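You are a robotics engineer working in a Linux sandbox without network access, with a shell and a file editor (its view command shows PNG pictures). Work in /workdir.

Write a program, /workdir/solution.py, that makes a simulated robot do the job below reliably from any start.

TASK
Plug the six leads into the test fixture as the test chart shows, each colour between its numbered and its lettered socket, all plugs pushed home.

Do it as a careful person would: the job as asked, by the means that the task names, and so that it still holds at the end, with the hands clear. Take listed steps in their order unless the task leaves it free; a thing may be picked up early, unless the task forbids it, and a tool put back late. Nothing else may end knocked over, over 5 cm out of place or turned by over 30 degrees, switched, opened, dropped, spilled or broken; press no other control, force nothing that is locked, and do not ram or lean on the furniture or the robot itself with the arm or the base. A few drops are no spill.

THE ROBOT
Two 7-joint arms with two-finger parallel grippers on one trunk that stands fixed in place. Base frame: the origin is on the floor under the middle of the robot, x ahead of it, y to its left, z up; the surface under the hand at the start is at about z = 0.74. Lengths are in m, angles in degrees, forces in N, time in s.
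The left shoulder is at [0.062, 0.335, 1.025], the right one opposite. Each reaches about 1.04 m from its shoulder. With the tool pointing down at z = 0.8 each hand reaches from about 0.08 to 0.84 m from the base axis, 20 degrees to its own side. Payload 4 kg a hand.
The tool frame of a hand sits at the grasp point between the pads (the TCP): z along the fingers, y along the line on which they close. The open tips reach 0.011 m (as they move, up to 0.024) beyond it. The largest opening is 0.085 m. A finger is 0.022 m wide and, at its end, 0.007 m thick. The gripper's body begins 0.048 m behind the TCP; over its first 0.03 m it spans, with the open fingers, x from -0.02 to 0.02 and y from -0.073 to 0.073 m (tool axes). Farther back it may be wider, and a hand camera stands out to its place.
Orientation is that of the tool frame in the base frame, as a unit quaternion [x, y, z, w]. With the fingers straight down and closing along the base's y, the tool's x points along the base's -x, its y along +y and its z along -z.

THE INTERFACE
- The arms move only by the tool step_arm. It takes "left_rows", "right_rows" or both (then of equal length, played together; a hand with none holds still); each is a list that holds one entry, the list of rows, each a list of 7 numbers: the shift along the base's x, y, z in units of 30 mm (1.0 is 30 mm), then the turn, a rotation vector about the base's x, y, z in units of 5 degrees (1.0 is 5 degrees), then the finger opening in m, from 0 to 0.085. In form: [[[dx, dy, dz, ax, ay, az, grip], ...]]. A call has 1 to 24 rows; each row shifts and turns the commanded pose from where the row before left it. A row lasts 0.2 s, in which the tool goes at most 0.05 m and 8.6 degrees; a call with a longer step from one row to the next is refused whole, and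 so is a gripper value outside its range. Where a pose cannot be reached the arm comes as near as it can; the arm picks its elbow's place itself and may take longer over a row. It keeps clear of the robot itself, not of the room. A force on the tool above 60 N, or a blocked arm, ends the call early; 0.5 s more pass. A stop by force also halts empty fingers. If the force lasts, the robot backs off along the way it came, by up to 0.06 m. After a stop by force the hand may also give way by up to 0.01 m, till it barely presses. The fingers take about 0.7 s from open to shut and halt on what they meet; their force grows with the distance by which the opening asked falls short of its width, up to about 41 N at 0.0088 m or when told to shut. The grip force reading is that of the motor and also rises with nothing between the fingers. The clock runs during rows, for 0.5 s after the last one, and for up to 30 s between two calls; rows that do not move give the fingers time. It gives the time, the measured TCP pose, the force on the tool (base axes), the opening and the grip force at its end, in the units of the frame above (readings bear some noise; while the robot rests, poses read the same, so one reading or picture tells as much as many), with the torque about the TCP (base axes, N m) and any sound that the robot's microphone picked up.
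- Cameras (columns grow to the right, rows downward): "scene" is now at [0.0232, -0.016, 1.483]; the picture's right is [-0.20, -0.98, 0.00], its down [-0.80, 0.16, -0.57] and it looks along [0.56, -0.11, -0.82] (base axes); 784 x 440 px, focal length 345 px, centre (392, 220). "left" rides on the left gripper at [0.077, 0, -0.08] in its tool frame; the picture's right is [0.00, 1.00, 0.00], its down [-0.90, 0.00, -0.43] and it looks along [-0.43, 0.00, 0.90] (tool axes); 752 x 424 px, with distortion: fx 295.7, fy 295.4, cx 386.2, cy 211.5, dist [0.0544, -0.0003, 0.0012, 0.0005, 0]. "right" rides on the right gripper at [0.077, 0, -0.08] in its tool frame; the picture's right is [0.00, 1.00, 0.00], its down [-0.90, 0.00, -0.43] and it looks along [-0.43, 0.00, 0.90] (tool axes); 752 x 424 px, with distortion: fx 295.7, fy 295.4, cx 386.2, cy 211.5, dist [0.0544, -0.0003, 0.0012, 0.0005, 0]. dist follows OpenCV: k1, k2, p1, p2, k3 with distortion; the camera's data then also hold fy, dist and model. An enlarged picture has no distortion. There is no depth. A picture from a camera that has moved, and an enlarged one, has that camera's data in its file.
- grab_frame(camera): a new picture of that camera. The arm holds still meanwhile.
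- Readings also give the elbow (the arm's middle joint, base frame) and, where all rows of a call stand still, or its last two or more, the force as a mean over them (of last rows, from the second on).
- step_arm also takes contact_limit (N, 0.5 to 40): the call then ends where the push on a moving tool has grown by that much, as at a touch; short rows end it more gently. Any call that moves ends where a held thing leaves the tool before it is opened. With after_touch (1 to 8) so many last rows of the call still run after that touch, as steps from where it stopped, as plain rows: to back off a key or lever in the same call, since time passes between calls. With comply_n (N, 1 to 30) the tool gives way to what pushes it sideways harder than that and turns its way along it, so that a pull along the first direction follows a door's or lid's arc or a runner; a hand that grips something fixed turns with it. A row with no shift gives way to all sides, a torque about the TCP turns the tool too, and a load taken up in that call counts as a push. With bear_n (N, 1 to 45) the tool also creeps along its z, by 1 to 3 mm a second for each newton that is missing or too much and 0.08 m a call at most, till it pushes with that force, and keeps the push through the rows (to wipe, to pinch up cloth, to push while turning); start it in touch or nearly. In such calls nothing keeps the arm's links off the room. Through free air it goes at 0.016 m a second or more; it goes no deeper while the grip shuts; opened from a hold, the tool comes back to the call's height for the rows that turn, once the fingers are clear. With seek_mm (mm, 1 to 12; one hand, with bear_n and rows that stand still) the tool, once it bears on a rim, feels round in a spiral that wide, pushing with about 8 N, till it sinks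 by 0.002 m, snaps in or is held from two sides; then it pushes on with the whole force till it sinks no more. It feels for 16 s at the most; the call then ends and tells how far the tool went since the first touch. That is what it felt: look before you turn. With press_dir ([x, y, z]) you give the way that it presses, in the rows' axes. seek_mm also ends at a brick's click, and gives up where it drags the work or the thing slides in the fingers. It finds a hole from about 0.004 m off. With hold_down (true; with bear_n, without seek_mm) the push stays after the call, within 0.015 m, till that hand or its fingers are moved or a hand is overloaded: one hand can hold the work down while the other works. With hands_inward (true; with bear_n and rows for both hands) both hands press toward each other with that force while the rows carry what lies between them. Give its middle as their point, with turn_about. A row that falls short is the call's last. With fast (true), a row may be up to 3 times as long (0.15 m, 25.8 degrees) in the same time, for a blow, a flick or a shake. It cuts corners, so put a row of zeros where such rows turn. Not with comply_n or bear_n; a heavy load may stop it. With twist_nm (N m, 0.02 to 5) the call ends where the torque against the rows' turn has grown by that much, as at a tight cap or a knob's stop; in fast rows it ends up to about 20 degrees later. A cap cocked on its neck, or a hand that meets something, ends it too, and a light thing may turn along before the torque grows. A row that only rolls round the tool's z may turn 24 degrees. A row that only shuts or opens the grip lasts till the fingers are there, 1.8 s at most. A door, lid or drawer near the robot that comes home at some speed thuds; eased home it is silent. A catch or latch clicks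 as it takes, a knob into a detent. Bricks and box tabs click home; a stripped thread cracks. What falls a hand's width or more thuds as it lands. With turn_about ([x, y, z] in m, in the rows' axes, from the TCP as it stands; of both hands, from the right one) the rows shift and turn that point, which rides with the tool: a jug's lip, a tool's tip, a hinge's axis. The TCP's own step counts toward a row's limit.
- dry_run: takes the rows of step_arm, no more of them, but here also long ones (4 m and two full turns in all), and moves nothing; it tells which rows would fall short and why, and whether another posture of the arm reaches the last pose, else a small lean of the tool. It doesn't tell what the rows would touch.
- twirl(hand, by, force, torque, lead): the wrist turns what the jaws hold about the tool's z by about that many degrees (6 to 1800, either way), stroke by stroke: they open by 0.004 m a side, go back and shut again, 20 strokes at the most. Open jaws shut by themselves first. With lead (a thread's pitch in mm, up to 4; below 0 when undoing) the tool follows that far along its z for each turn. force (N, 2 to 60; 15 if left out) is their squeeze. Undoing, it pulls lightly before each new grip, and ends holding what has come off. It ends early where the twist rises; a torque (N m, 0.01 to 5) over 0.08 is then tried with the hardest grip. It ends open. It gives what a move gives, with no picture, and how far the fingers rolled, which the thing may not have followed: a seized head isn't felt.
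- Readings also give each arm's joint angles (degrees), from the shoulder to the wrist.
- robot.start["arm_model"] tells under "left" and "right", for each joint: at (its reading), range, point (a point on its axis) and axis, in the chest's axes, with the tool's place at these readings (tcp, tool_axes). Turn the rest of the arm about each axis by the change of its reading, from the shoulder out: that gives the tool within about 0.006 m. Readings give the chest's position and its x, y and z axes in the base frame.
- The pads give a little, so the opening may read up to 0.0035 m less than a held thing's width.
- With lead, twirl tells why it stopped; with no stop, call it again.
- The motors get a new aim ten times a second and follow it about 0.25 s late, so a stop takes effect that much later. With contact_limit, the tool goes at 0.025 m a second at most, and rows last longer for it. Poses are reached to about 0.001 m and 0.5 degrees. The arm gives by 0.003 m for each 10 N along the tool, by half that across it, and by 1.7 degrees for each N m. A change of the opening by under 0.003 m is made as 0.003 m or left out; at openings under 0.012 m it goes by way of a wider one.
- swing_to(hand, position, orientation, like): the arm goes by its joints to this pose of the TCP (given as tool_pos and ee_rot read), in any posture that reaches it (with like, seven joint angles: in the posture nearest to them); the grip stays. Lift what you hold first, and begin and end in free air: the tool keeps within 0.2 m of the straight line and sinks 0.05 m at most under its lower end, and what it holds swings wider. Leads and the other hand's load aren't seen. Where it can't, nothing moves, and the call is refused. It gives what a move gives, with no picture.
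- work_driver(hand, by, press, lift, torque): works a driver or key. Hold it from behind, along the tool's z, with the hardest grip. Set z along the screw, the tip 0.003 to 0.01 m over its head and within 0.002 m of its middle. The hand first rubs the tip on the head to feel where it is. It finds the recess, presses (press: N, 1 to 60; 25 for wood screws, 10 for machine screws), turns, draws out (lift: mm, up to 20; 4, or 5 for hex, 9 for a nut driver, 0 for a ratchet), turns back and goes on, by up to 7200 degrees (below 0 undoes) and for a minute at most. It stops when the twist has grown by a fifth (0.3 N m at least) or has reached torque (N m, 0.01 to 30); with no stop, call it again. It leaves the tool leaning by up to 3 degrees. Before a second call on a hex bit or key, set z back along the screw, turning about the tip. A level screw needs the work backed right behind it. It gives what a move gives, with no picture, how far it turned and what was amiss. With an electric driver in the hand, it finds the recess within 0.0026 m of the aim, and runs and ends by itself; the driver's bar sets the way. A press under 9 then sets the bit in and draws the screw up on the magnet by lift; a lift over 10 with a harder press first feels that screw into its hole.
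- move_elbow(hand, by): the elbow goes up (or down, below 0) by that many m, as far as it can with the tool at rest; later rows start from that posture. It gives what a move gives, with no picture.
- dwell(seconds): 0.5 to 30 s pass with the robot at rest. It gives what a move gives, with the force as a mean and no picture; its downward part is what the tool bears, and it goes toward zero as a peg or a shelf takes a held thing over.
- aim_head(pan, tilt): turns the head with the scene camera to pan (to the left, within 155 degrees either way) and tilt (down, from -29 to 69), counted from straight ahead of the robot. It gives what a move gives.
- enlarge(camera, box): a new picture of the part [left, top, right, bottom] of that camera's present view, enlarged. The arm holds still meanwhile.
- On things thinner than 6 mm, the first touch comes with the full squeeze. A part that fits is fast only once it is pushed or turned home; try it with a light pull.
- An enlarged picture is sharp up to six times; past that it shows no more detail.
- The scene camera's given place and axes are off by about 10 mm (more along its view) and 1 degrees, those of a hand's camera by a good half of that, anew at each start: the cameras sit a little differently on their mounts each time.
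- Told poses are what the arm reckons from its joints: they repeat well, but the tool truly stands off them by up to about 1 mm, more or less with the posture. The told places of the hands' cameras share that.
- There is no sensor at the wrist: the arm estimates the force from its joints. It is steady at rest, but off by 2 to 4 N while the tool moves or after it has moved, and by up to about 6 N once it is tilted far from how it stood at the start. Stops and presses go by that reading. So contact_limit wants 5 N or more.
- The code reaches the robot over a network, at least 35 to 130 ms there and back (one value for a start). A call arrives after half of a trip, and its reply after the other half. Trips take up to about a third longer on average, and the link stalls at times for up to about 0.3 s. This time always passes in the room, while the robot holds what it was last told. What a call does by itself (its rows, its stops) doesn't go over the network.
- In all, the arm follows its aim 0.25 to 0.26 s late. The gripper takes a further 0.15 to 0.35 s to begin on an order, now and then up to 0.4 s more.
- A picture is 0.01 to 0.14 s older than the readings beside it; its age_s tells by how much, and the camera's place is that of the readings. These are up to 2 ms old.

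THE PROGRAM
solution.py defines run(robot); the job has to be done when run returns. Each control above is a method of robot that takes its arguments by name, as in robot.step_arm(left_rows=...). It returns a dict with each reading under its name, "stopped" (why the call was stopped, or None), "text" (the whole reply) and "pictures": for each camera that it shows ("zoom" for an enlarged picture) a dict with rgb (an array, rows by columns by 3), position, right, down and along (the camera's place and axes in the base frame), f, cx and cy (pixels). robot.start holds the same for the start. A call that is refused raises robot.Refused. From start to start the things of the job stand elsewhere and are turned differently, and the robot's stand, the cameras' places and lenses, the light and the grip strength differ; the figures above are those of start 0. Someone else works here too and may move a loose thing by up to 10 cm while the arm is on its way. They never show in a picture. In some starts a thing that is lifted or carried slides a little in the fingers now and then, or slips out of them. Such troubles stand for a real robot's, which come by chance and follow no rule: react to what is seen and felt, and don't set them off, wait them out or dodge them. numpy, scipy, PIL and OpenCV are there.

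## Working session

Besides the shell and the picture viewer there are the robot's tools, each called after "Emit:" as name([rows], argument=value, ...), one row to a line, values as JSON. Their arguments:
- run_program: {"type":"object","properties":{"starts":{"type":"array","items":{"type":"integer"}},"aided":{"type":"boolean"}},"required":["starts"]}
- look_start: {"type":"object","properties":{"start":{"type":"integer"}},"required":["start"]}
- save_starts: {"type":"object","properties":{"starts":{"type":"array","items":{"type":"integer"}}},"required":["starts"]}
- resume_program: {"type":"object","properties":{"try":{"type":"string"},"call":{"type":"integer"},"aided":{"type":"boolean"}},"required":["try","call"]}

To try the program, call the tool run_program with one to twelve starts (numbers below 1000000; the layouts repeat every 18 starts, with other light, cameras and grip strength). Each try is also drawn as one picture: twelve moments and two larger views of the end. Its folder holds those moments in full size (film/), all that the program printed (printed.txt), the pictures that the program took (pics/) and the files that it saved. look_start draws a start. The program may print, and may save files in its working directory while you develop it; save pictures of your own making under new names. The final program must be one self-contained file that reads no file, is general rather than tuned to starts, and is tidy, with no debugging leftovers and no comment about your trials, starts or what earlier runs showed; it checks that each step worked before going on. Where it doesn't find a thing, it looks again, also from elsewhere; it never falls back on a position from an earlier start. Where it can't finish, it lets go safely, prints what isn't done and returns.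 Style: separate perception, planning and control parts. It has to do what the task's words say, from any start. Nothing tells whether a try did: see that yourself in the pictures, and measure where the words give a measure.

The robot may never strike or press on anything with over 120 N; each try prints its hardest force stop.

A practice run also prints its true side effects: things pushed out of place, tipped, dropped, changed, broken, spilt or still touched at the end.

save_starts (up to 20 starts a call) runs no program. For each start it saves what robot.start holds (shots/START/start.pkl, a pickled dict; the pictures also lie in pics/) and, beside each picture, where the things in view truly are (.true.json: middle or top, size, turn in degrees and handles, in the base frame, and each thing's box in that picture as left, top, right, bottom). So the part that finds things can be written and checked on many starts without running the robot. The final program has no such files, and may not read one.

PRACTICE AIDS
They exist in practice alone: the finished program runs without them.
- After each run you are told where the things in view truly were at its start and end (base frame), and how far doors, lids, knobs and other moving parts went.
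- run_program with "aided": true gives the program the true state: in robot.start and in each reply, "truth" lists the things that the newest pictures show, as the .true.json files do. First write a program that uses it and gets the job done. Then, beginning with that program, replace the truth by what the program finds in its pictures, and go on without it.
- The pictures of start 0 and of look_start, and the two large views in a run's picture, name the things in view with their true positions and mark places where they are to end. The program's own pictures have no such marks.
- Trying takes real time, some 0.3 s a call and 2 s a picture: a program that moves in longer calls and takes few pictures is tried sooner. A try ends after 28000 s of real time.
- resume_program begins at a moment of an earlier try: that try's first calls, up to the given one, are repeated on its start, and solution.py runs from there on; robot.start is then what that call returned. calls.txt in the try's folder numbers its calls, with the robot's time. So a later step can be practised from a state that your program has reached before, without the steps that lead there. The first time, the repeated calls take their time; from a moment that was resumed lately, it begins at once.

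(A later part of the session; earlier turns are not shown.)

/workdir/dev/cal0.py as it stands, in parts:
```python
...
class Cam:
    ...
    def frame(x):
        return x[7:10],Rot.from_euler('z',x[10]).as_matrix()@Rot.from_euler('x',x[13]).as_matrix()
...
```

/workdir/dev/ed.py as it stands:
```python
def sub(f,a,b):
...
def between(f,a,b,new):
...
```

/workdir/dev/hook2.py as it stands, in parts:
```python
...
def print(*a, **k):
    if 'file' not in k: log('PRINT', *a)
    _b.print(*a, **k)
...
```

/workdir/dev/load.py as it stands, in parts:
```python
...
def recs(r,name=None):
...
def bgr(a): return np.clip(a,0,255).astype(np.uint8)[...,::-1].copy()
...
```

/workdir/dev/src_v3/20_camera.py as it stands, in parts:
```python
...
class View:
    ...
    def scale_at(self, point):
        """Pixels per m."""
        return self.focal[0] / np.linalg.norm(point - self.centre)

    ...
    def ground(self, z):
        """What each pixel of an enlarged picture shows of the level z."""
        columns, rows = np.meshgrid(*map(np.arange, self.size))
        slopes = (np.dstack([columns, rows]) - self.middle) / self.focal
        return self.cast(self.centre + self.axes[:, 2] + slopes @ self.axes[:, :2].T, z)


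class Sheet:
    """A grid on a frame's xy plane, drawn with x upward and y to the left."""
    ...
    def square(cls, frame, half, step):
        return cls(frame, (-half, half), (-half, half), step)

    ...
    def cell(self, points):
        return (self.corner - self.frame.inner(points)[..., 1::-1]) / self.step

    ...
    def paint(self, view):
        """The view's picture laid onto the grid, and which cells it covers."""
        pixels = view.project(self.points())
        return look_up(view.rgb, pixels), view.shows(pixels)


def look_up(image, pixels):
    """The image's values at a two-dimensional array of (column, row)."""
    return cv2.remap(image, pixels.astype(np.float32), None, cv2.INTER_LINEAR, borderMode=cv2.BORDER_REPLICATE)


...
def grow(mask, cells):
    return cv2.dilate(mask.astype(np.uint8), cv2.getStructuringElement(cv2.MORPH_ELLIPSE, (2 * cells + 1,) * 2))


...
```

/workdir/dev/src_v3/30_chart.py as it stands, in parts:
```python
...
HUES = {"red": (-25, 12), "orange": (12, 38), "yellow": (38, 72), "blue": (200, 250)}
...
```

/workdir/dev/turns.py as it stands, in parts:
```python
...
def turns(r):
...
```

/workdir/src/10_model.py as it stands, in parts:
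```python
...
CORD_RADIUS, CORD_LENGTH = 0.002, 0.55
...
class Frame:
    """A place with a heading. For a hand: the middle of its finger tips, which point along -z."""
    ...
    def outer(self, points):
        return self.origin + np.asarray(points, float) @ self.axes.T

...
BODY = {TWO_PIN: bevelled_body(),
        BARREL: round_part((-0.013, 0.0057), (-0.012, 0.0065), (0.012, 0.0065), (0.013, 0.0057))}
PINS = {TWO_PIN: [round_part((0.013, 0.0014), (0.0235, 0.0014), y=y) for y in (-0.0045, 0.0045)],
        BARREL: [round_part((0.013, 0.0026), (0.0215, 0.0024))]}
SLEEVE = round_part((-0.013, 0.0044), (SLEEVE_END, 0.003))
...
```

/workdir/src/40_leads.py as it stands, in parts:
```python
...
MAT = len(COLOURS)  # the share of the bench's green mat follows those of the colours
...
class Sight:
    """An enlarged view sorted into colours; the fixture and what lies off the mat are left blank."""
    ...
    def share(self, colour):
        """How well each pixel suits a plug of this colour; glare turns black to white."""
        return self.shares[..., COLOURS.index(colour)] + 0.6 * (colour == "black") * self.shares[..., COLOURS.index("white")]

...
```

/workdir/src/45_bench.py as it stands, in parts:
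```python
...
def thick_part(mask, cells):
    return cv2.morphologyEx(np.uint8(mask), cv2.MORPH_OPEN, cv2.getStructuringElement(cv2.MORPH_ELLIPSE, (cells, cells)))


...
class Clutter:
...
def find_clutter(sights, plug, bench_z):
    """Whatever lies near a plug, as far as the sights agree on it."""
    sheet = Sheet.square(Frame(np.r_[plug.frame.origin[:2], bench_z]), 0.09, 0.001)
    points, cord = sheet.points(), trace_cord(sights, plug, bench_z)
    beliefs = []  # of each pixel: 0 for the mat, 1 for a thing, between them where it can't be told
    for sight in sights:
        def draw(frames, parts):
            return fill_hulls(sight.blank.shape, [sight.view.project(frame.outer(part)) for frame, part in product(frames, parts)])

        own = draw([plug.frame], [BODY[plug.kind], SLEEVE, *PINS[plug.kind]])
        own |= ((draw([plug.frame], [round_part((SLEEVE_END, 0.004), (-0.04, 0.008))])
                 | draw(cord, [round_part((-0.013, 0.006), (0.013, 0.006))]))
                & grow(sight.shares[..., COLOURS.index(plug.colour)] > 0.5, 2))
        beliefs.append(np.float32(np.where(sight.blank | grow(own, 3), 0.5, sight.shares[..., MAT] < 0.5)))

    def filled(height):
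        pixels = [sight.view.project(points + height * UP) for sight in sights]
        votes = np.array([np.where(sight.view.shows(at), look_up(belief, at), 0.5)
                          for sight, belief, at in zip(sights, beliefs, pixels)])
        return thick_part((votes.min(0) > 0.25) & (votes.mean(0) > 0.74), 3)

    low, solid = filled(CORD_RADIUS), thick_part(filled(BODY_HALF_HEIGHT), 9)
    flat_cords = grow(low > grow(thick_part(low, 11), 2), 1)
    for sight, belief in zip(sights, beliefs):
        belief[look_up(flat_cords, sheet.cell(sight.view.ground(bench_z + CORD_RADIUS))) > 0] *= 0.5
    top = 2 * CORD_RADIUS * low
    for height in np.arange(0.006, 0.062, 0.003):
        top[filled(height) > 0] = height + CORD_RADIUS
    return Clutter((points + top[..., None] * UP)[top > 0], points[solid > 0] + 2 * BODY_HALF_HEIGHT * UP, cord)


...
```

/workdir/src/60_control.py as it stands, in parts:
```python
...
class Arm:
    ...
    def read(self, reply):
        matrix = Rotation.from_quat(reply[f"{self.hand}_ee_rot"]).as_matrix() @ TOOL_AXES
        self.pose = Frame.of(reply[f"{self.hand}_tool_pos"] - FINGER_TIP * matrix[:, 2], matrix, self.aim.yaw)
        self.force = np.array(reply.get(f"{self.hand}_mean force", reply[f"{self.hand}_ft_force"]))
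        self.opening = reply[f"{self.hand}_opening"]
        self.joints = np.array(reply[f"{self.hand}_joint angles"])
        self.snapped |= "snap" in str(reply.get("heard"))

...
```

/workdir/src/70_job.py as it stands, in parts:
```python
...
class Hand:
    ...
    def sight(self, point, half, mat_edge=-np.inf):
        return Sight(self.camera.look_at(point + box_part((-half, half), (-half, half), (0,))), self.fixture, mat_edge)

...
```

```bash
cd /workdir; cat dev/hook.py dev/hook2.py dev/build.sh dev/load.py dev/t_re.py dev/turns.py
```

```text
# ---- development recorder
import pickle as _pickle, dataclasses as _dc, time as _time, traceback as _tb
np.set_printoptions(precision=4, suppress=True, linewidth=200)
_S = dict(n=0, calls=0, clock=0.0, truth=None)
def log(*a): print(f"[{_S['calls']} {_S['clock']:.0f}s]", *a, file=open('log.txt', 'a'))
def _plain(o):
    if isinstance(o, dict):
        return {k: _plain(v) for k, v in o.items() if k not in ('rgb', 'shares', 'blank')}
    if isinstance(o, (list, tuple, set)): return type(o)(_plain(v) for v in o)
    if type(o).__name__ == 'View': return {'__c': 'View', **_plain({k: v for k, v in vars(o).items() if k in ('picture','balance','centre','axes','focal','middle','size')})}
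    if isinstance(o, np.ndarray) and o.size > 3000000: return None
    if type(o).__name__ in globals() and hasattr(o, '__dict__'): return {'__c': type(o).__name__, **_plain(vars(o))}
    if callable(o): return None
    return o
def record(name, *o):
    with open('rec.pkl', 'ab') as f: _pickle.dump((name, _S['calls'], _plain(o), _S['truth']), f)
def _watch(name, say=None):
    if name not in globals(): return
    fn = globals()[name]
    def g(*a, **k):
        t = _time.time()
        try: r = fn(*a, **k)
        except Exception as e:
            record(name, a, k, None); log(name, 'raised', repr(e)); raise
        record(name, a, k, r)
        if say: log(name, say(a, r), f'({_time.time() - t:.1f}s)')
        return r
    globals()[name] = g
class _Spy:
    def __init__(s, r): s._r = r; s.start = r.start; s.Refused = r.Refused
    def __getattr__(s, n):
        def f(**k):
            try: rep = getattr(s._r, n)(**k)
            except s.Refused as e:
                log('REFUSED', n, e); raise
            _S['calls'] += 1; _S['clock'] = rep.get('clock', _S['clock']); _S['truth'] = rep.get('truth', _S['truth'])
            for p in rep['pictures'].values(): p['n'] = _S['n']; _S['n'] += 1
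            x = [l for l in rep['text'].split('\n') if not l.startswith(('left_', 'right_', 'chest', 'head ', 'clock', 'left joints', 'right joints', 'taken', 'every row')) and 'times; it' not in l]
            if x: log('  ', n, ' | '.join(x).replace('; the commanded pose is now the measured one', '')[:260])
            return rep
        return f
def _f(fr): return 'None' if fr is None else f"({fr.origin[0]*1000:.1f} {fr.origin[1]*1000:.1f} {fr.origin[2]*1000:.1f} | {fr.yaw:.1f} {fr.pitch:.1f} {fr.roll:.1f})"
def _p(p): return 'None' if p is None else f"{p.colour} {p.kind} {_f(p.frame)} q{p.quality:.2f}"
_watch('calibrate', lambda a, r: f"mount {np.round(r[0]*1000,1)} {_f(r[1])} err {r[2]:.2f} n {len(a[0])}")
_watch('fit_plug', lambda a, r: f"{len(a[0])} {_p(r)} moved {_f(a[1].frame.relate(r.frame))}" + _tr(r))
_watch('find_clutter')
_watch('measure_plug', lambda a, r: _p(r))
_watch('cord_on', lambda a, r: 'TRAPPED' if r else '-')
_watch('read_chart', lambda a, r: ' '.join(c + s for (c, k), s in r.items()))
def _tr(p):
    t = {x['name']: x for x in _S['truth'] or []}.get(f'{p.colour} {p.kind} plug')
    return '' if t is None else f" TRUE d{np.round((p.frame.origin - t['centre']) * 1000, 1)} yaw {wrap(t['yaw'] + 90):.0f} tilt {t.get('tilt')}"
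def _method(cls, name, say):
    fn = getattr(cls, name)
    def g(*a, **k):
        try: r = fn(*a, **k)
        except Exception as e:
            log(name, 'raised', repr(e)); raise
        s = say(a, r)
        if s: log(name, s)
        return r
    setattr(cls, name, g)
def _lay(a, r):
    record('layout', *a[1:], a[0].plugs)
    miss = set(a[4]) - set(a[0].plugs)
    return ' '.join(f"{p.colour[:3]}{p.kind[0]}({(a[2].inner(p.frame.origin)[0]*1000):.0f},{(a[2].inner(p.frame.origin)[1]*1000):.0f},{p.frame.yaw:.0f},q{p.quality:.1f})" for _, p in sorted(a[0].plugs.items())) + (f' MISSING {miss}' if miss else '')
_method(Layout, '__init__', _lay)
def _ord(a, r):
    o = a[0]; loose = o.loose; out = []
    while loose:
        n = min(loose, key=lambda n: o.trouble(n, loose)); out.append(('k' if n[0] == 'black' else n[0][0]) + n[1][0].upper()); loose = loose - {n}
    return 'ORDER ' + ' '.join(out) + f' {o.remainder(o.loose):.1f}'
_method(Order, '__init__', _ord)
_sp = socket_state
def socket_state(*a):
    r = _sp(*a)
    if r != HOME: log('SOCKET', a[3], r); record('socket_state', a, r)
    return r
_h = Job.handle
def _handle(s, plug, layout, aside):
    log('=====', 'aside' if aside else 'plain', _p(plug)); return _h(s, plug, layout, aside)
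Job.handle = _handle
_t = Hand.take
def _take(s, plug, grasp, *a):
    log('grasp', _f(plug.frame.relate(grasp.pose)), f'open {grasp.opening*1000:.0f} yaw {grasp.pose.yaw:.0f} snag {hindrance(grasp, _S["clutter"]):.0f} entry {np.round(np.array(grasp.entry)*1000)}'); record('grasp', plug, grasp)
    r = _t(s, plug, grasp, *a); log('took', _f(r.frame), f'{s.arm.opening*1000:.1f}'); return r
Hand.take = _take
_method(Hand, 'inspect', lambda a, r: _S.update(clutter=r[1]) or a[0].name)
_method(Planner, 'way_out', lambda a, r: f'{np.round((r.origin-a[3].pose.origin)*1000)} stay={a[5]}')
_method(Planner, 'resting_pose', lambda a, r: _f(r))
_ph = Hand.press_home
def _press_home(s, grasp, strain):
    _S['trace'] = []; _S['home'] = grasp.pose.origin + 0.006 * s.fixture.axes[:, 0]; log('press grasp', _f(s.fixture.relate(grasp.pose)))
    try: return _ph(s, grasp, strain)
    finally: log('press_home', ' '.join(_S.pop('trace')))
Hand.press_home = _press_home
_pi = Hand.plug_in
def _plug_in(s, held, seat):
    _S['trace'] = []; _S['home'] = s.fixture.carry(seat).carry(held.frame.relate(Frame(np.zeros(3)))).origin
    try: return _pi(s, held, seat)
    finally: log('plug_in', ' '.join(_S.pop('trace')))
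Hand.plug_in = _plug_in
def _rd(a, r):
    arm = a[0]
    if 'trace' in _S:
        d = (arm.pose.origin - _S['home']) * 1000
        _S['trace'].append(f"{d[0]:.1f},{d[1]:.1f},{d[2]:.1f}/{-arm.force[0]:.0f}N" + ('*' + str(a[1]['heard']) if a[1].get('heard') else ''))
_method(Arm, 'read', _rd)
import builtins as _b
def print(*a, **k):
    if 'file' not in k: log('PRINT', *a)
    _b.print(*a, **k)
_run = run
def run(robot):
    t = _time.time()
    try: _run(_Spy(robot))
    except Exception:
        log(_tb.format_exc()); raise
    log('real', round(_time.time() - t))
#!/bin/bash
cd /workdir
if [ "$1" = final ]; then cat src/*.py > solution.py; else cat src/*.py dev/hook.py dev/hook2.py > solution.py; fi
python3 -m pyflakes solution.py 2>/dev/null; (cd /tmp && python3 -c "exec(open('/workdir/solution.py').read())") && wc -l solution.py
import pickle,sys,glob,time,os
exec(''.join(open(f).read() for f in sorted(glob.glob('/workdir/src/*.py'))))
sys.path.insert(0,'/workdir/dev');from mont import montage
np.set_printoptions(precision=4,suppress=True,linewidth=170)
def _f(fr): return 'None' if fr is None else f"({fr.origin[0]*1000:.1f} {fr.origin[1]*1000:.1f} {fr.origin[2]*1000:.1f} | {fr.yaw:.1f} {fr.pitch:.1f} {fr.roll:.1f})"
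fmt=_f
def fp(p): return 'None' if p is None else f"{p.colour} {p.kind} {_f(p.frame)} q{p.quality:.2f}"
class Pic(dict):
    def __missing__(s,k):
        if k!='rgb':raise KeyError(k)
        s['rgb']=cv2.imread(s['file'])[...,::-1].copy();return s['rgb']
def rundir(r): return f'/workdir/runs/{r}'
def recs(r,name=None):
    d=rundir(r);files=sorted((f for f in glob.glob(d+'/pics/*.png') if not os.path.basename(f).startswith('000')),key=lambda f:int(os.path.basename(f).split('_')[0]))
    def un(o):
        if isinstance(o,dict):
            if '__c' in o:
                x=object.__new__(globals()[o['__c']]);x.__dict__.update({k:un(v) for k,v in o.items() if k!='__c'});return x
            if 'along' in o and 'n' in o: return Pic(o,file=files[o['n']] if o['n']<len(files) else None)
            return {k:un(v) for k,v in o.items()}
        if isinstance(o,(list,tuple,set)):return type(o)(un(v) for v in o)
        return o
    with open(d+'/rec.pkl','rb') as f:
        while True:
            try:n,c,o,t=pickle.load(f)
            except EOFError:return
            if name is None or n==name or n in name.split(','): yield n,c,un(o),{x['name']:x for x in t or []}
def bgr(a): return np.clip(a,0,255).astype(np.uint8)[...,::-1].copy()
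def label(i,t): cv2.putText(i,str(t),(3,15),0,0.5,(0,0,0),3);cv2.putText(i,str(t),(3,15),0,0.5,(0,255,255),1);return i
exec(open('/workdir/dev/t_plan.py').read().split("if __name__")[0])
# replan recorded turns with the present code: t_re.py NNN '{start:[turn]}'
import turns as TT
ims=[]
for s,ids in eval(sys.argv[2]).items():
    run=f'{sys.argv[1]}_start{s}';T=TT.turns(run);R=list(recs(run,'find_clutter,layout'))
    for i in ids:
        lo=[r for r in R if r[0]=='layout' and r[1]<=T[i]['call']][-1][2];fx=lo[1]
        (S,p,bz),_,_=[r for r in R if r[0]=='find_clutter' and r[1]>T[i]['call']][0][2]
        S=[Sight(x.view,fx) for x in S];t0=time.time();cl=find_clutter(S,p,bz);t1=time.time()
        pl=planner(s,fx,{n:HOME for n in CH if n not in lo[3]});h=pl.hands_for(p)[0]
        g0=pl.freest(h,pl.ways_in(h,p),cl,[]);direct=g0 is not None and hindrance(g0,cl)<14
        g=g0 if direct else pl.freest(h,pl.workable(h,shifting_grasps(p)+cord_grasps(cl.cord)),cl,[])
        w=pl.way_out(h,p,g,cl,not direct)
        print(s,i,T[i]['n'],T[i]['f'],direct,g0 and round(hindrance(g0,cl)),fmt(p.frame.relate(g.pose)),round(hindrance(g,cl)),np.round(np.array(g.entry)*1000),'cord z',[round((f.origin[2]-bz)*1000) for f in cl.cord],f'{t1-t0:.1f} {time.time()-t1:.1f}s')
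        sh=Sheet.square(Frame(p.frame.outer([-.015,0,0])),0.075,0.15/339);im=bgr(sh.paint(S[0].view)[0])
        cell=lambda q:np.int32(sh.cell(S[0].view.cast(q,sh.frame.origin[2])))
        for c in cell(cl.solids)[::5]: cv2.circle(im,tuple(c),0,(255,255,0),-1)
        for f in cl.cord: cv2.circle(im,tuple(cell(f.origin)),2,(255,0,255),-1)
        for pose,col in ((w,(0,255,0)),(g.landing,(0,0,0)),(g.pose,(255,255,255))):
            for k in (-1,1): cv2.polylines(im,[cv2.convexHull(np.int32(sh.cell(pose.outer(box_part((-.011,.011),(k*g.opening/2,k*(g.opening/2+.007)),(0,))))))],True,col,1)
        ims.append(label(im,f'{s}:{i} '+('direct' if direct else 'shift')+(' low' if 0<g.entry[2]<.01 else '')))
while len(ims)%5: ims.append(ims[0]*0)
cv2.imwrite('/workdir/dev/b.png',np.vstack([np.hstack(ims[i:i+5]) for i in range(0,len(ims),5)]))
import sys,re,glob
def turns(r):
    out=[];cur=None
    for l in open(f'/workdir/runs/{r}/log.txt'):
        w=l.split()
        if '=====' in l:
            cur=dict(call=int(w[0][1:]),n=('k' if w[4]=='black' else w[4][0])+w[5][0].upper(),h=w[3][0],f='A'*(w[3]=='aside'),lines=[]);out.append(cur)
        if cur is None: continue
        cur['lines'].append(l)
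        if 'measure_plug' in l and 'None' not in l:
            a=[float(x) for x in re.search(r'\| (.*?)\)',l).group(1).split()]
            if abs(a[1])>8: cur['f']+=f'p{a[1]:.0f}'
            if abs(a[2])>12: cur['f']+=f'r{a[2]:.0f}'
        if '] grasp' in l and '[0. 0. 0.]' not in l: cur['f']+='e'
        if 'stay=True' in l: cur['f']+='s'
        if 'resting_pose' in l: cur['f']+='R'
        if 'TRAPPED' in l: cur['f']+='T'
        if '] plug_in' in l and 'raised' not in l: cur['f']+='+' if 'snap' in l else '-'
        if '] press_home' in l and 'raised' not in l: cur['f']+='P+' if 'snap' in l else 'P-'
        if 'PRINT' in l and 'plug:' in l: cur['f']+='!'+''.join(x[0] for x in l.split('plug: ')[1].split()[-3:])
        if 'SOCKET' in l: cur['f']+=f'<{w[3]}{w[4][0]}>'
        if 'MISSING' in l: cur['f']+='?'
    return out
if __name__=='__main__':
    if len(sys.argv)==2:
        for d in sorted(glob.glob(f'/workdir/runs/{sys.argv[1]}_*'),key=lambda d:int(d.split('start')[1])):
            r=d.split('/')[-1];print(r[9:]+':',*[(f"{i}." if t['f']!='+' else '')+t['n']+(':'+t['f'] if t['f']!='+' else '') for i,t in enumerate(turns(r))])
    else:
        T=turns(sys.argv[1])
        for i in eval(sys.argv[2]):
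            for l in T[i]['lines']:
                if 'ORDER' not in l and 'cord_on -' not in l and 'raised' not in l and not ('fit_plug 3' in l): print(l.rstrip()[:int(sys.argv[3]) if len(sys.argv)>3 else 210])
```

```bash
cd /workdir; cat src/30_chart.py | head -50; cat dev/ed.py; cat dev/t_plan.py
```

```text
# ======================================================================================
# Perception: colours and the chart
# ======================================================================================

HUES = {"red": (-25, 12), "orange": (12, 38), "yellow": (38, 72), "blue": (200, 250)}


def vivid_shares(rgb):
    """How surely each pixel is red, orange, yellow and blue."""
    hue, saturation, value = cv2.split(cv2.cvtColor(rgb, cv2.COLOR_RGB2HSV))
    hue -= 8 * ramp(value, 130, 230) * ramp(hue, 12, 38)  # overexposed orange tends to yellow
    vivid = ramp(saturation, 0.22, 0.36) * ramp(saturation * value, 14, 26)
    return np.stack([vivid * ramp(np.abs(wrap(hue - (low + high) / 2)) - (high - low) / 2, 2, -2)
                     for low, high in HUES.values()], -1)


def chart_bars(rgb):
    """The left and right ends of the chart's coloured bars, as pixels."""
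    paper = ndimage.maximum_filter(rgb.min(-1), (21, 1)) > 0.6 * np.percentile(rgb.min(-1), 90)
    bars = []
    for share in np.moveaxis(vivid_shares(rgb), -1, 0):
        count, labels = cv2.connectedComponents(cv2.morphologyEx((share > 0.5).astype(np.uint8), cv2.MORPH_OPEN,
                                                                 np.ones((2, 9))))
        found = []
        for label in range(1, count):
            pixels = np.argwhere(labels == label)[:, ::-1]
            spreads, ways = np.linalg.eigh(np.cov(pixels.T))
            half = np.sqrt(3 * spreads[1]) * ways[:, 1] * np.sign(ways[0, 1])
            if half[0] > 40 and spreads[1] > 100 * spreads[0] and paper[labels == label].mean() > 0.9:
                found.append((half[0], [pixels.mean(0) - half, pixels.mean(0) + half]))
        if found:
            bars.append(max(found, key=lambda bar: bar[0])[1])
    return np.array(bars, np.float32)


def glyph_pattern(ink):
    left, top, width, height = cv2.boundingRect(ink)
    pattern = cv2.resize(ink[top:top + height, left:left + width].astype(np.float32), (16, 24),
                         interpolation=cv2.INTER_AREA)
    pattern = cv2.GaussianBlur(pattern, (0, 0), 1.0).ravel()
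    pattern -= pattern.mean()
    return pattern / (np.linalg.norm(pattern) + 1e-9)


GLYPHS = {  # bold, narrow type
    "1": "...## ..### ##### ..### ..### ..### ..### ..### ..###",
    "2": ".###. ##.## ##.## ...## ..### .###. ###.. ##... #####",
    "3": ".###. ##.## ##.## ...## ..##. ...## ##.## ##.## .###.",
    "4": "..##. ..##. .###. .###. #.##. #.##. ##### ..##. ..##.",
def sub(f,a,b):
    f='/workdir/'+(f if '/' in f else f'src/{f}.py');s=open(f).read(); assert s.count(a)==1,(f,a,s.count(a)); open(f,'w').write(s.replace(a,b))
def between(f,a,b,new):
    f='/workdir/'+(f if '/' in f else f'src/{f}.py');s=open(f).read(); assert s.count(a)==1,(f,a,s.count(a)); i=s.index(a); j=s.index(b,i+1) if b else len(s); open(f,'w').write(s[:i]+new+s[j:])
exec(open('/workdir/dev/load.py').read())
L=pickle.load(open('/workdir/dev/init.pkl','rb'));P=pickle.load(open('/workdir/dev/initp.pkl','rb'))
CH={(c,k):s for c,ss in {'yellow':'1A','blue':'2C','white':'3B','red':'4E','black':'5F','orange':'6D'}.items() for k,s in zip(KINDS,ss)}
def nm(n): return ('k' if n[0]=='black' else n[0][0])+n[1][0].upper()
def planner(s,fx,seated=None):
    st=pickle.load(open(f'/workdir/shots/{s%18}/start.pkl','rb'))
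    return Planner({h:Reach(st,h) for h in HANDS},fx,CH,seated or {})
if __name__=='__main__':
  for s,(views,fx,e) in sorted(L.items()):
    pl=planner(s,fx);t0=time.time();o=Order(pl,type('L',(),dict(plugs=P[s],bend=lambda s,p,o:p.frame.outer([-.275,0,0])))());loose=o.loose;out=[]
    while loose:
        n=min(loose,key=lambda n:o.trouble(n,loose))
        leads={c:tuple((c,k) for k in KINDS if (c,k) in loose) for c in COLOURS};e_=KINDS.index(n[1])
        d=min([least_gap(o.places[n],o.course(c,l)[1-e_] if c==n[0] else o.course(c,l)) for c,l in leads.items() if len(l)<2]+[1])
        ov=sum(least_gap(o.course(n[0],leads[n[0]])[e_],o.course(c,l))<.008 for c,l in leads.items() if len(l)<2 and c!=n[0])
        ok=any(any(pl.ways_in(h,P[s][n])) for h in HANDS)
        out.append(nm(n)+'^'*ov+(f'({d*1000:.0f})' if d<0.03 else '')+'!'*(not ok));loose=loose-{n}
    print(s,f'{o.remainder(o.loose):.1f}',*out,f'{time.time()-t0:.1f}s')
```

```bash
cd /workdir; cat > /tmp/e.py <<'E'
exec(open('/workdir/dev/ed.py').read())
sub('45_bench','''        own = draw([plug.frame], [BODY[plug.kind], SLEEVE, *PINS[plug.kind]])
''','''        own = draw([plug.frame], [BODY[plug.kind], SLEEVE])
''')
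sub('45_bench','''        beliefs.append(np.float32(np.where(sight.blank | grow(own, 3), 0.5, sight.shares[..., MAT] < 0.5)))
''','''        foreign = thick_part(sum(sight.share(colour) for colour in HUES if colour != plug.colour) > 0.7, 7)
        own = (grow(own, 3) > foreign) | grow(draw([plug.frame], PINS[plug.kind]), 3)
        beliefs.append(np.float32(np.where(sight.blank | own, 0.5, sight.shares[..., MAT] < 0.5)))
''')
E
python3 /tmp/e.py; cd dev; python3 t_re.py 014 '{1:[26,27],3:[4,5],13:[9,0,1,2,3,4]}'
```

```text
1 26 yB e!ihm False 14 (-52.4 1.8 -3.5 | -12.4 2.9 0.6) 0 [0. 0. 0.] cord z [10, 11, 12, 13, 13, 12, 12, 12, 11, 11, 11, 10] 0.7 0.4s
1 27 yB !iws True 6 (-9.0 -0.0 -3.2 | 0.0 12.0 0.0) 6 [-15.  18.   1.] cord z [9, 11, 13, 13, 12, 12, 11, 10, 9, 7, 3, 2] 0.7 0.2s
3 4 yB T True 0 (-9.5 0.0 -1.4 | 0.0 3.0 -0.0) 0 [0. 0. 0.] cord z [7, 9, 10, 10, 9, 8, 8, 8, 8, 8, 8, 8] 0.7 0.1s
3 5 yB sR!iws True 4 (-9.5 0.0 -1.4 | 0.0 3.0 -0.0) 4 [-22.  26.   1.] cord z [7, 7, 8, 8, 8, 7, 6, 6, 6, 7, 7, 7] 1.1 0.2s
13 9 yT eR False None (-28.0 -0.0 -3.1 | 0.0 15.0 -0.0) 0 [ 0. 24. 14.] cord z [6, 5, 3, 2, 2, 2, 2] 0.8 0.5s
13 0 oB + True 1 (-5.0 0.0 -3.2 | 0.0 12.0 0.0) 1 [0. 0. 0.] cord z [6, 6, 6, 6, 6, 6, 6, 6] 1.2 0.1s
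13 1 kB + True 0 (-5.0 0.0 -3.2 | 0.0 12.0 -0.0) 0 [0. 0. 0.] cord z [7, 7, 7, 7, 7, 7, 7, 6, 4, 2] 0.8 0.1s
13 2 yB + True 0 (-5.0 -0.0 -3.2 | 0.0 12.0 -0.0) 0 [0. 0. 0.] cord z [5, 4, 4, 3, 3, 3, 3] 0.7 0.1s
13 3 kT sR!iws True 5 (-5.0 0.0 -3.2 | 0.0 12.0 0.0) 5 [-41. -17.   1.] cord z [6, 5, 4, 4, 5, 5, 5, 5, 5, 6] 0.9 0.2s
13 4 oT + True 0 (-5.0 -0.0 -3.2 | 0.0 12.0 -0.0) 0 [0. 0. 0.] cord z [5, 4, 3, 2, 2, 2, 2, 2, 3, 4, 4, 4] 0.7 0.1s
```

View /workdir/dev/b.png

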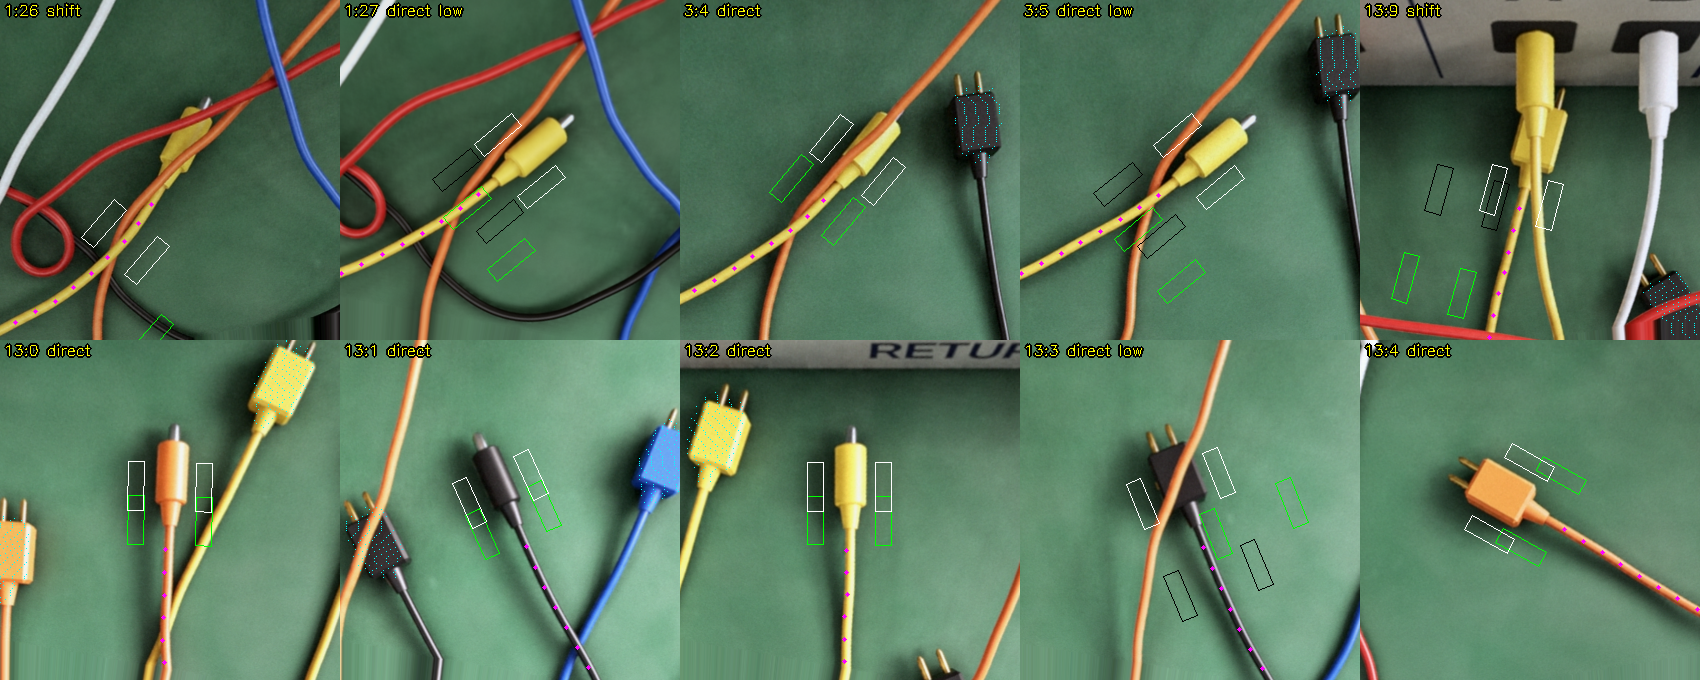

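```bash
cd /workdir/dev; cat > /tmp/t.py <<'E'
exec(open('/workdir/dev/t_plan.py').read().split("if __name__")[0])
import turns as TT
rows=[]
for s,i in [(3,4),(1,26)]:
    run=f'014_start{s}';T=TT.turns(run);R=list(recs(run,'find_clutter,layout'))
    lo=[r for r in R if r[0]=='layout' and r[1]<=T[i]['call']][-1][2];fx=lo[1]
    (S,p,bz),_,_=[r for r in R if r[0]=='find_clutter' and r[1]>T[i]['call']][0][2]
    S=[Sight(x.view,fx) for x in S];cl=find_clutter(S,p,bz)
    ims=[]
    for x in S:
        print(x.view.size,x.view.scale_at(p.frame.origin))
        f=thick_part(sum(x.share(c) for c in HUES if c!=p.colour)>0.7,7)
        im=bgr(x.view.rgb);im[f>0]=(255,0,255);ims.append(cv2.resize(im,(400,400)))
    sh=Sheet.square(Frame(p.frame.outer([-.015,0,0])),0.075,0.15/399);im=bgr(sh.paint(S[0].view)[0])
    for q in cl.tops:
        h=int(np.clip((q[2]-bz)/0.04,0,1)*255);cv2.circle(im,tuple(np.int32(sh.cell(q))),1,(255-h,0,h),-1)
    ims.append(im);rows.append(np.hstack(ims))
cv2.imwrite('/workdir/dev/b.png',np.vstack(rows))
E
python3 /tmp/t.py
```

```text
[752 421] 2274.3972981994557
[752 421] 2293.6090033613586
[752 421] 2653.431300256834
[752 421] 2380.6458096983215
[752 421] 2218.53133471035
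[752 421] 2605.475223589611
```

View /workdir/dev/b.png

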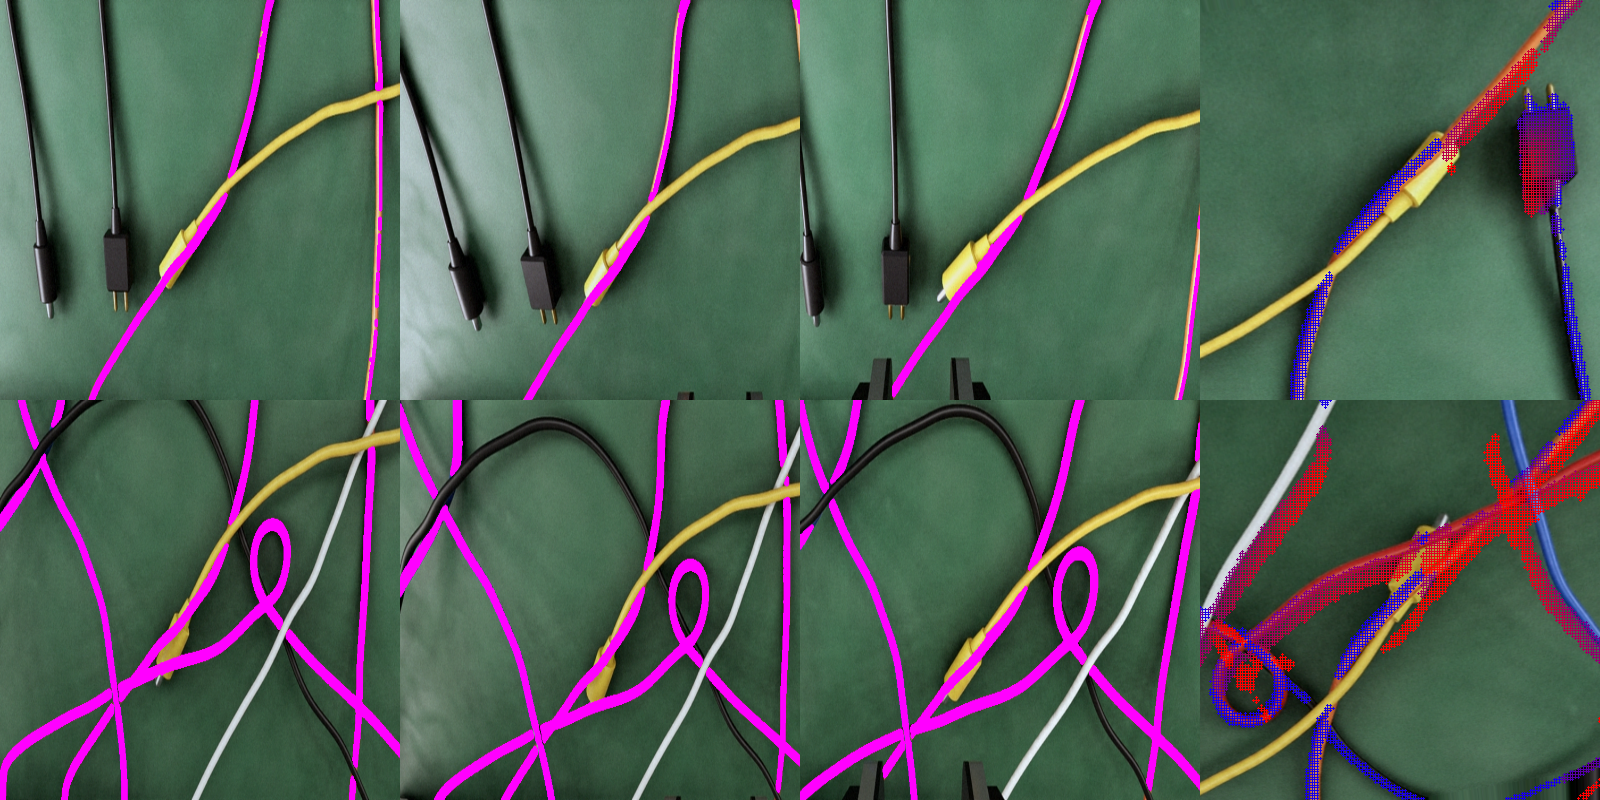

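```bash
cd /workdir; cat > /tmp/e.py <<'E'
exec(open('/workdir/dev/ed.py').read())
sub('45_bench','''        own = draw([plug.frame], [BODY[plug.kind], SLEEVE])
''','''        own = draw([plug.frame], [BODY[plug.kind], SLEEVE, *PINS[plug.kind]])
''')
between('45_bench','''        foreign = thick_part(''','''
    def filled''','''        beliefs.append(np.float32(np.where(sight.blank | grow(own, 3), 0.5, sight.shares[..., MAT] < 0.5)))
        covers.append(grow(draw([plug.frame], [BODY[plug.kind], SLEEVE]), 3)
                      & thick_part(sum(sight.share(colour) for colour in HUES if colour != plug.colour) > 0.7, 5))
''')
sub('45_bench','''
    for sight in sights:
        def draw''','''
    covers = []  # the pixels in which another lead hides the plug
    for sight in sights:
        def draw''')
sub('45_bench','''    for sight, belief in zip(sights, beliefs):
        belief[look_up(flat_cords, sheet.cell(sight.view.ground(bench_z + CORD_RADIUS))) > 0] *= 0.5
''','''    for sight, belief, covered in zip(sights, beliefs, covers):
        belief[look_up(flat_cords, sheet.cell(sight.view.ground(bench_z + CORD_RADIUS))) > 0] *= 0.5
        belief[thick_part(covered, 5) > 0] = 1
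''')
E
python3 /tmp/e.py; cd dev; python3 t_re.py 014 '{1:[26,27],3:[4,5],13:[9,0,1,2,3,4]}'; cd ..; dev/build.sh
```

```text
1 26 yB e!ihm False 20 (-61.9 4.8 -3.1 | -17.7 2.8 0.9) 0 [0. 0. 0.] cord z [10, 11, 12, 13, 13, 12, 12, 12, 11, 11, 11, 10] 0.7 0.4s
1 27 yB !iws True 5 (-5.0 0.0 -3.2 | 0.0 12.0 0.0) 5 [-15.  18.   1.] cord z [9, 11, 13, 13, 12, 12, 11, 10, 9, 7, 3, 2] 0.9 0.2s
3 4 yB T True 7 (-9.5 0.0 -4.9 | 0.0 3.0 -0.0) 7 [-26.  22.   1.] cord z [7, 9, 10, 10, 9, 8, 8, 8, 8, 8, 8, 8] 0.7 0.2s
3 5 yB sR!iws True 4 (-9.5 0.0 -1.4 | 0.0 3.0 -0.0) 4 [-22.  26.   1.] cord z [7, 7, 8, 8, 8, 7, 6, 6, 6, 7, 7, 7] 0.9 0.2s
13 9 yT eR False None (-28.0 -0.0 -3.1 | 0.0 15.0 -0.0) 0 [ 0. 24. 14.] cord z [6, 5, 3, 2, 2, 2, 2] 0.7 0.5s
13 0 oB + True 1 (-5.0 0.0 -3.2 | 0.0 12.0 0.0) 1 [0. 0. 0.] cord z [6, 6, 6, 6, 6, 6, 6, 6] 0.7 0.1s
13 1 kB + True 0 (-5.0 0.0 -3.2 | 0.0 12.0 -0.0) 0 [0. 0. 0.] cord z [7, 7, 7, 7, 7, 7, 7, 6, 4, 2] 0.7 0.1s
13 2 yB + True 0 (-5.0 -0.0 -3.2 | 0.0 12.0 -0.0) 0 [0. 0. 0.] cord z [5, 4, 4, 3, 3, 3, 3] 0.7 0.1s
13 3 kT sR!iws True 7 (-5.0 0.0 -3.2 | 0.0 12.0 0.0) 7 [-41. -17.   1.] cord z [6, 5, 4, 4, 5, 5, 5, 5, 5, 6] 0.8 0.2s
13 4 oT + True 0 (-5.0 -0.0 -3.2 | 0.0 12.0 -0.0) 0 [0. 0. 0.] cord z [5, 4, 3, 2, 2, 2, 2, 2, 3, 4, 4, 4] 0.7 0.1s
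2019 solution.py
```

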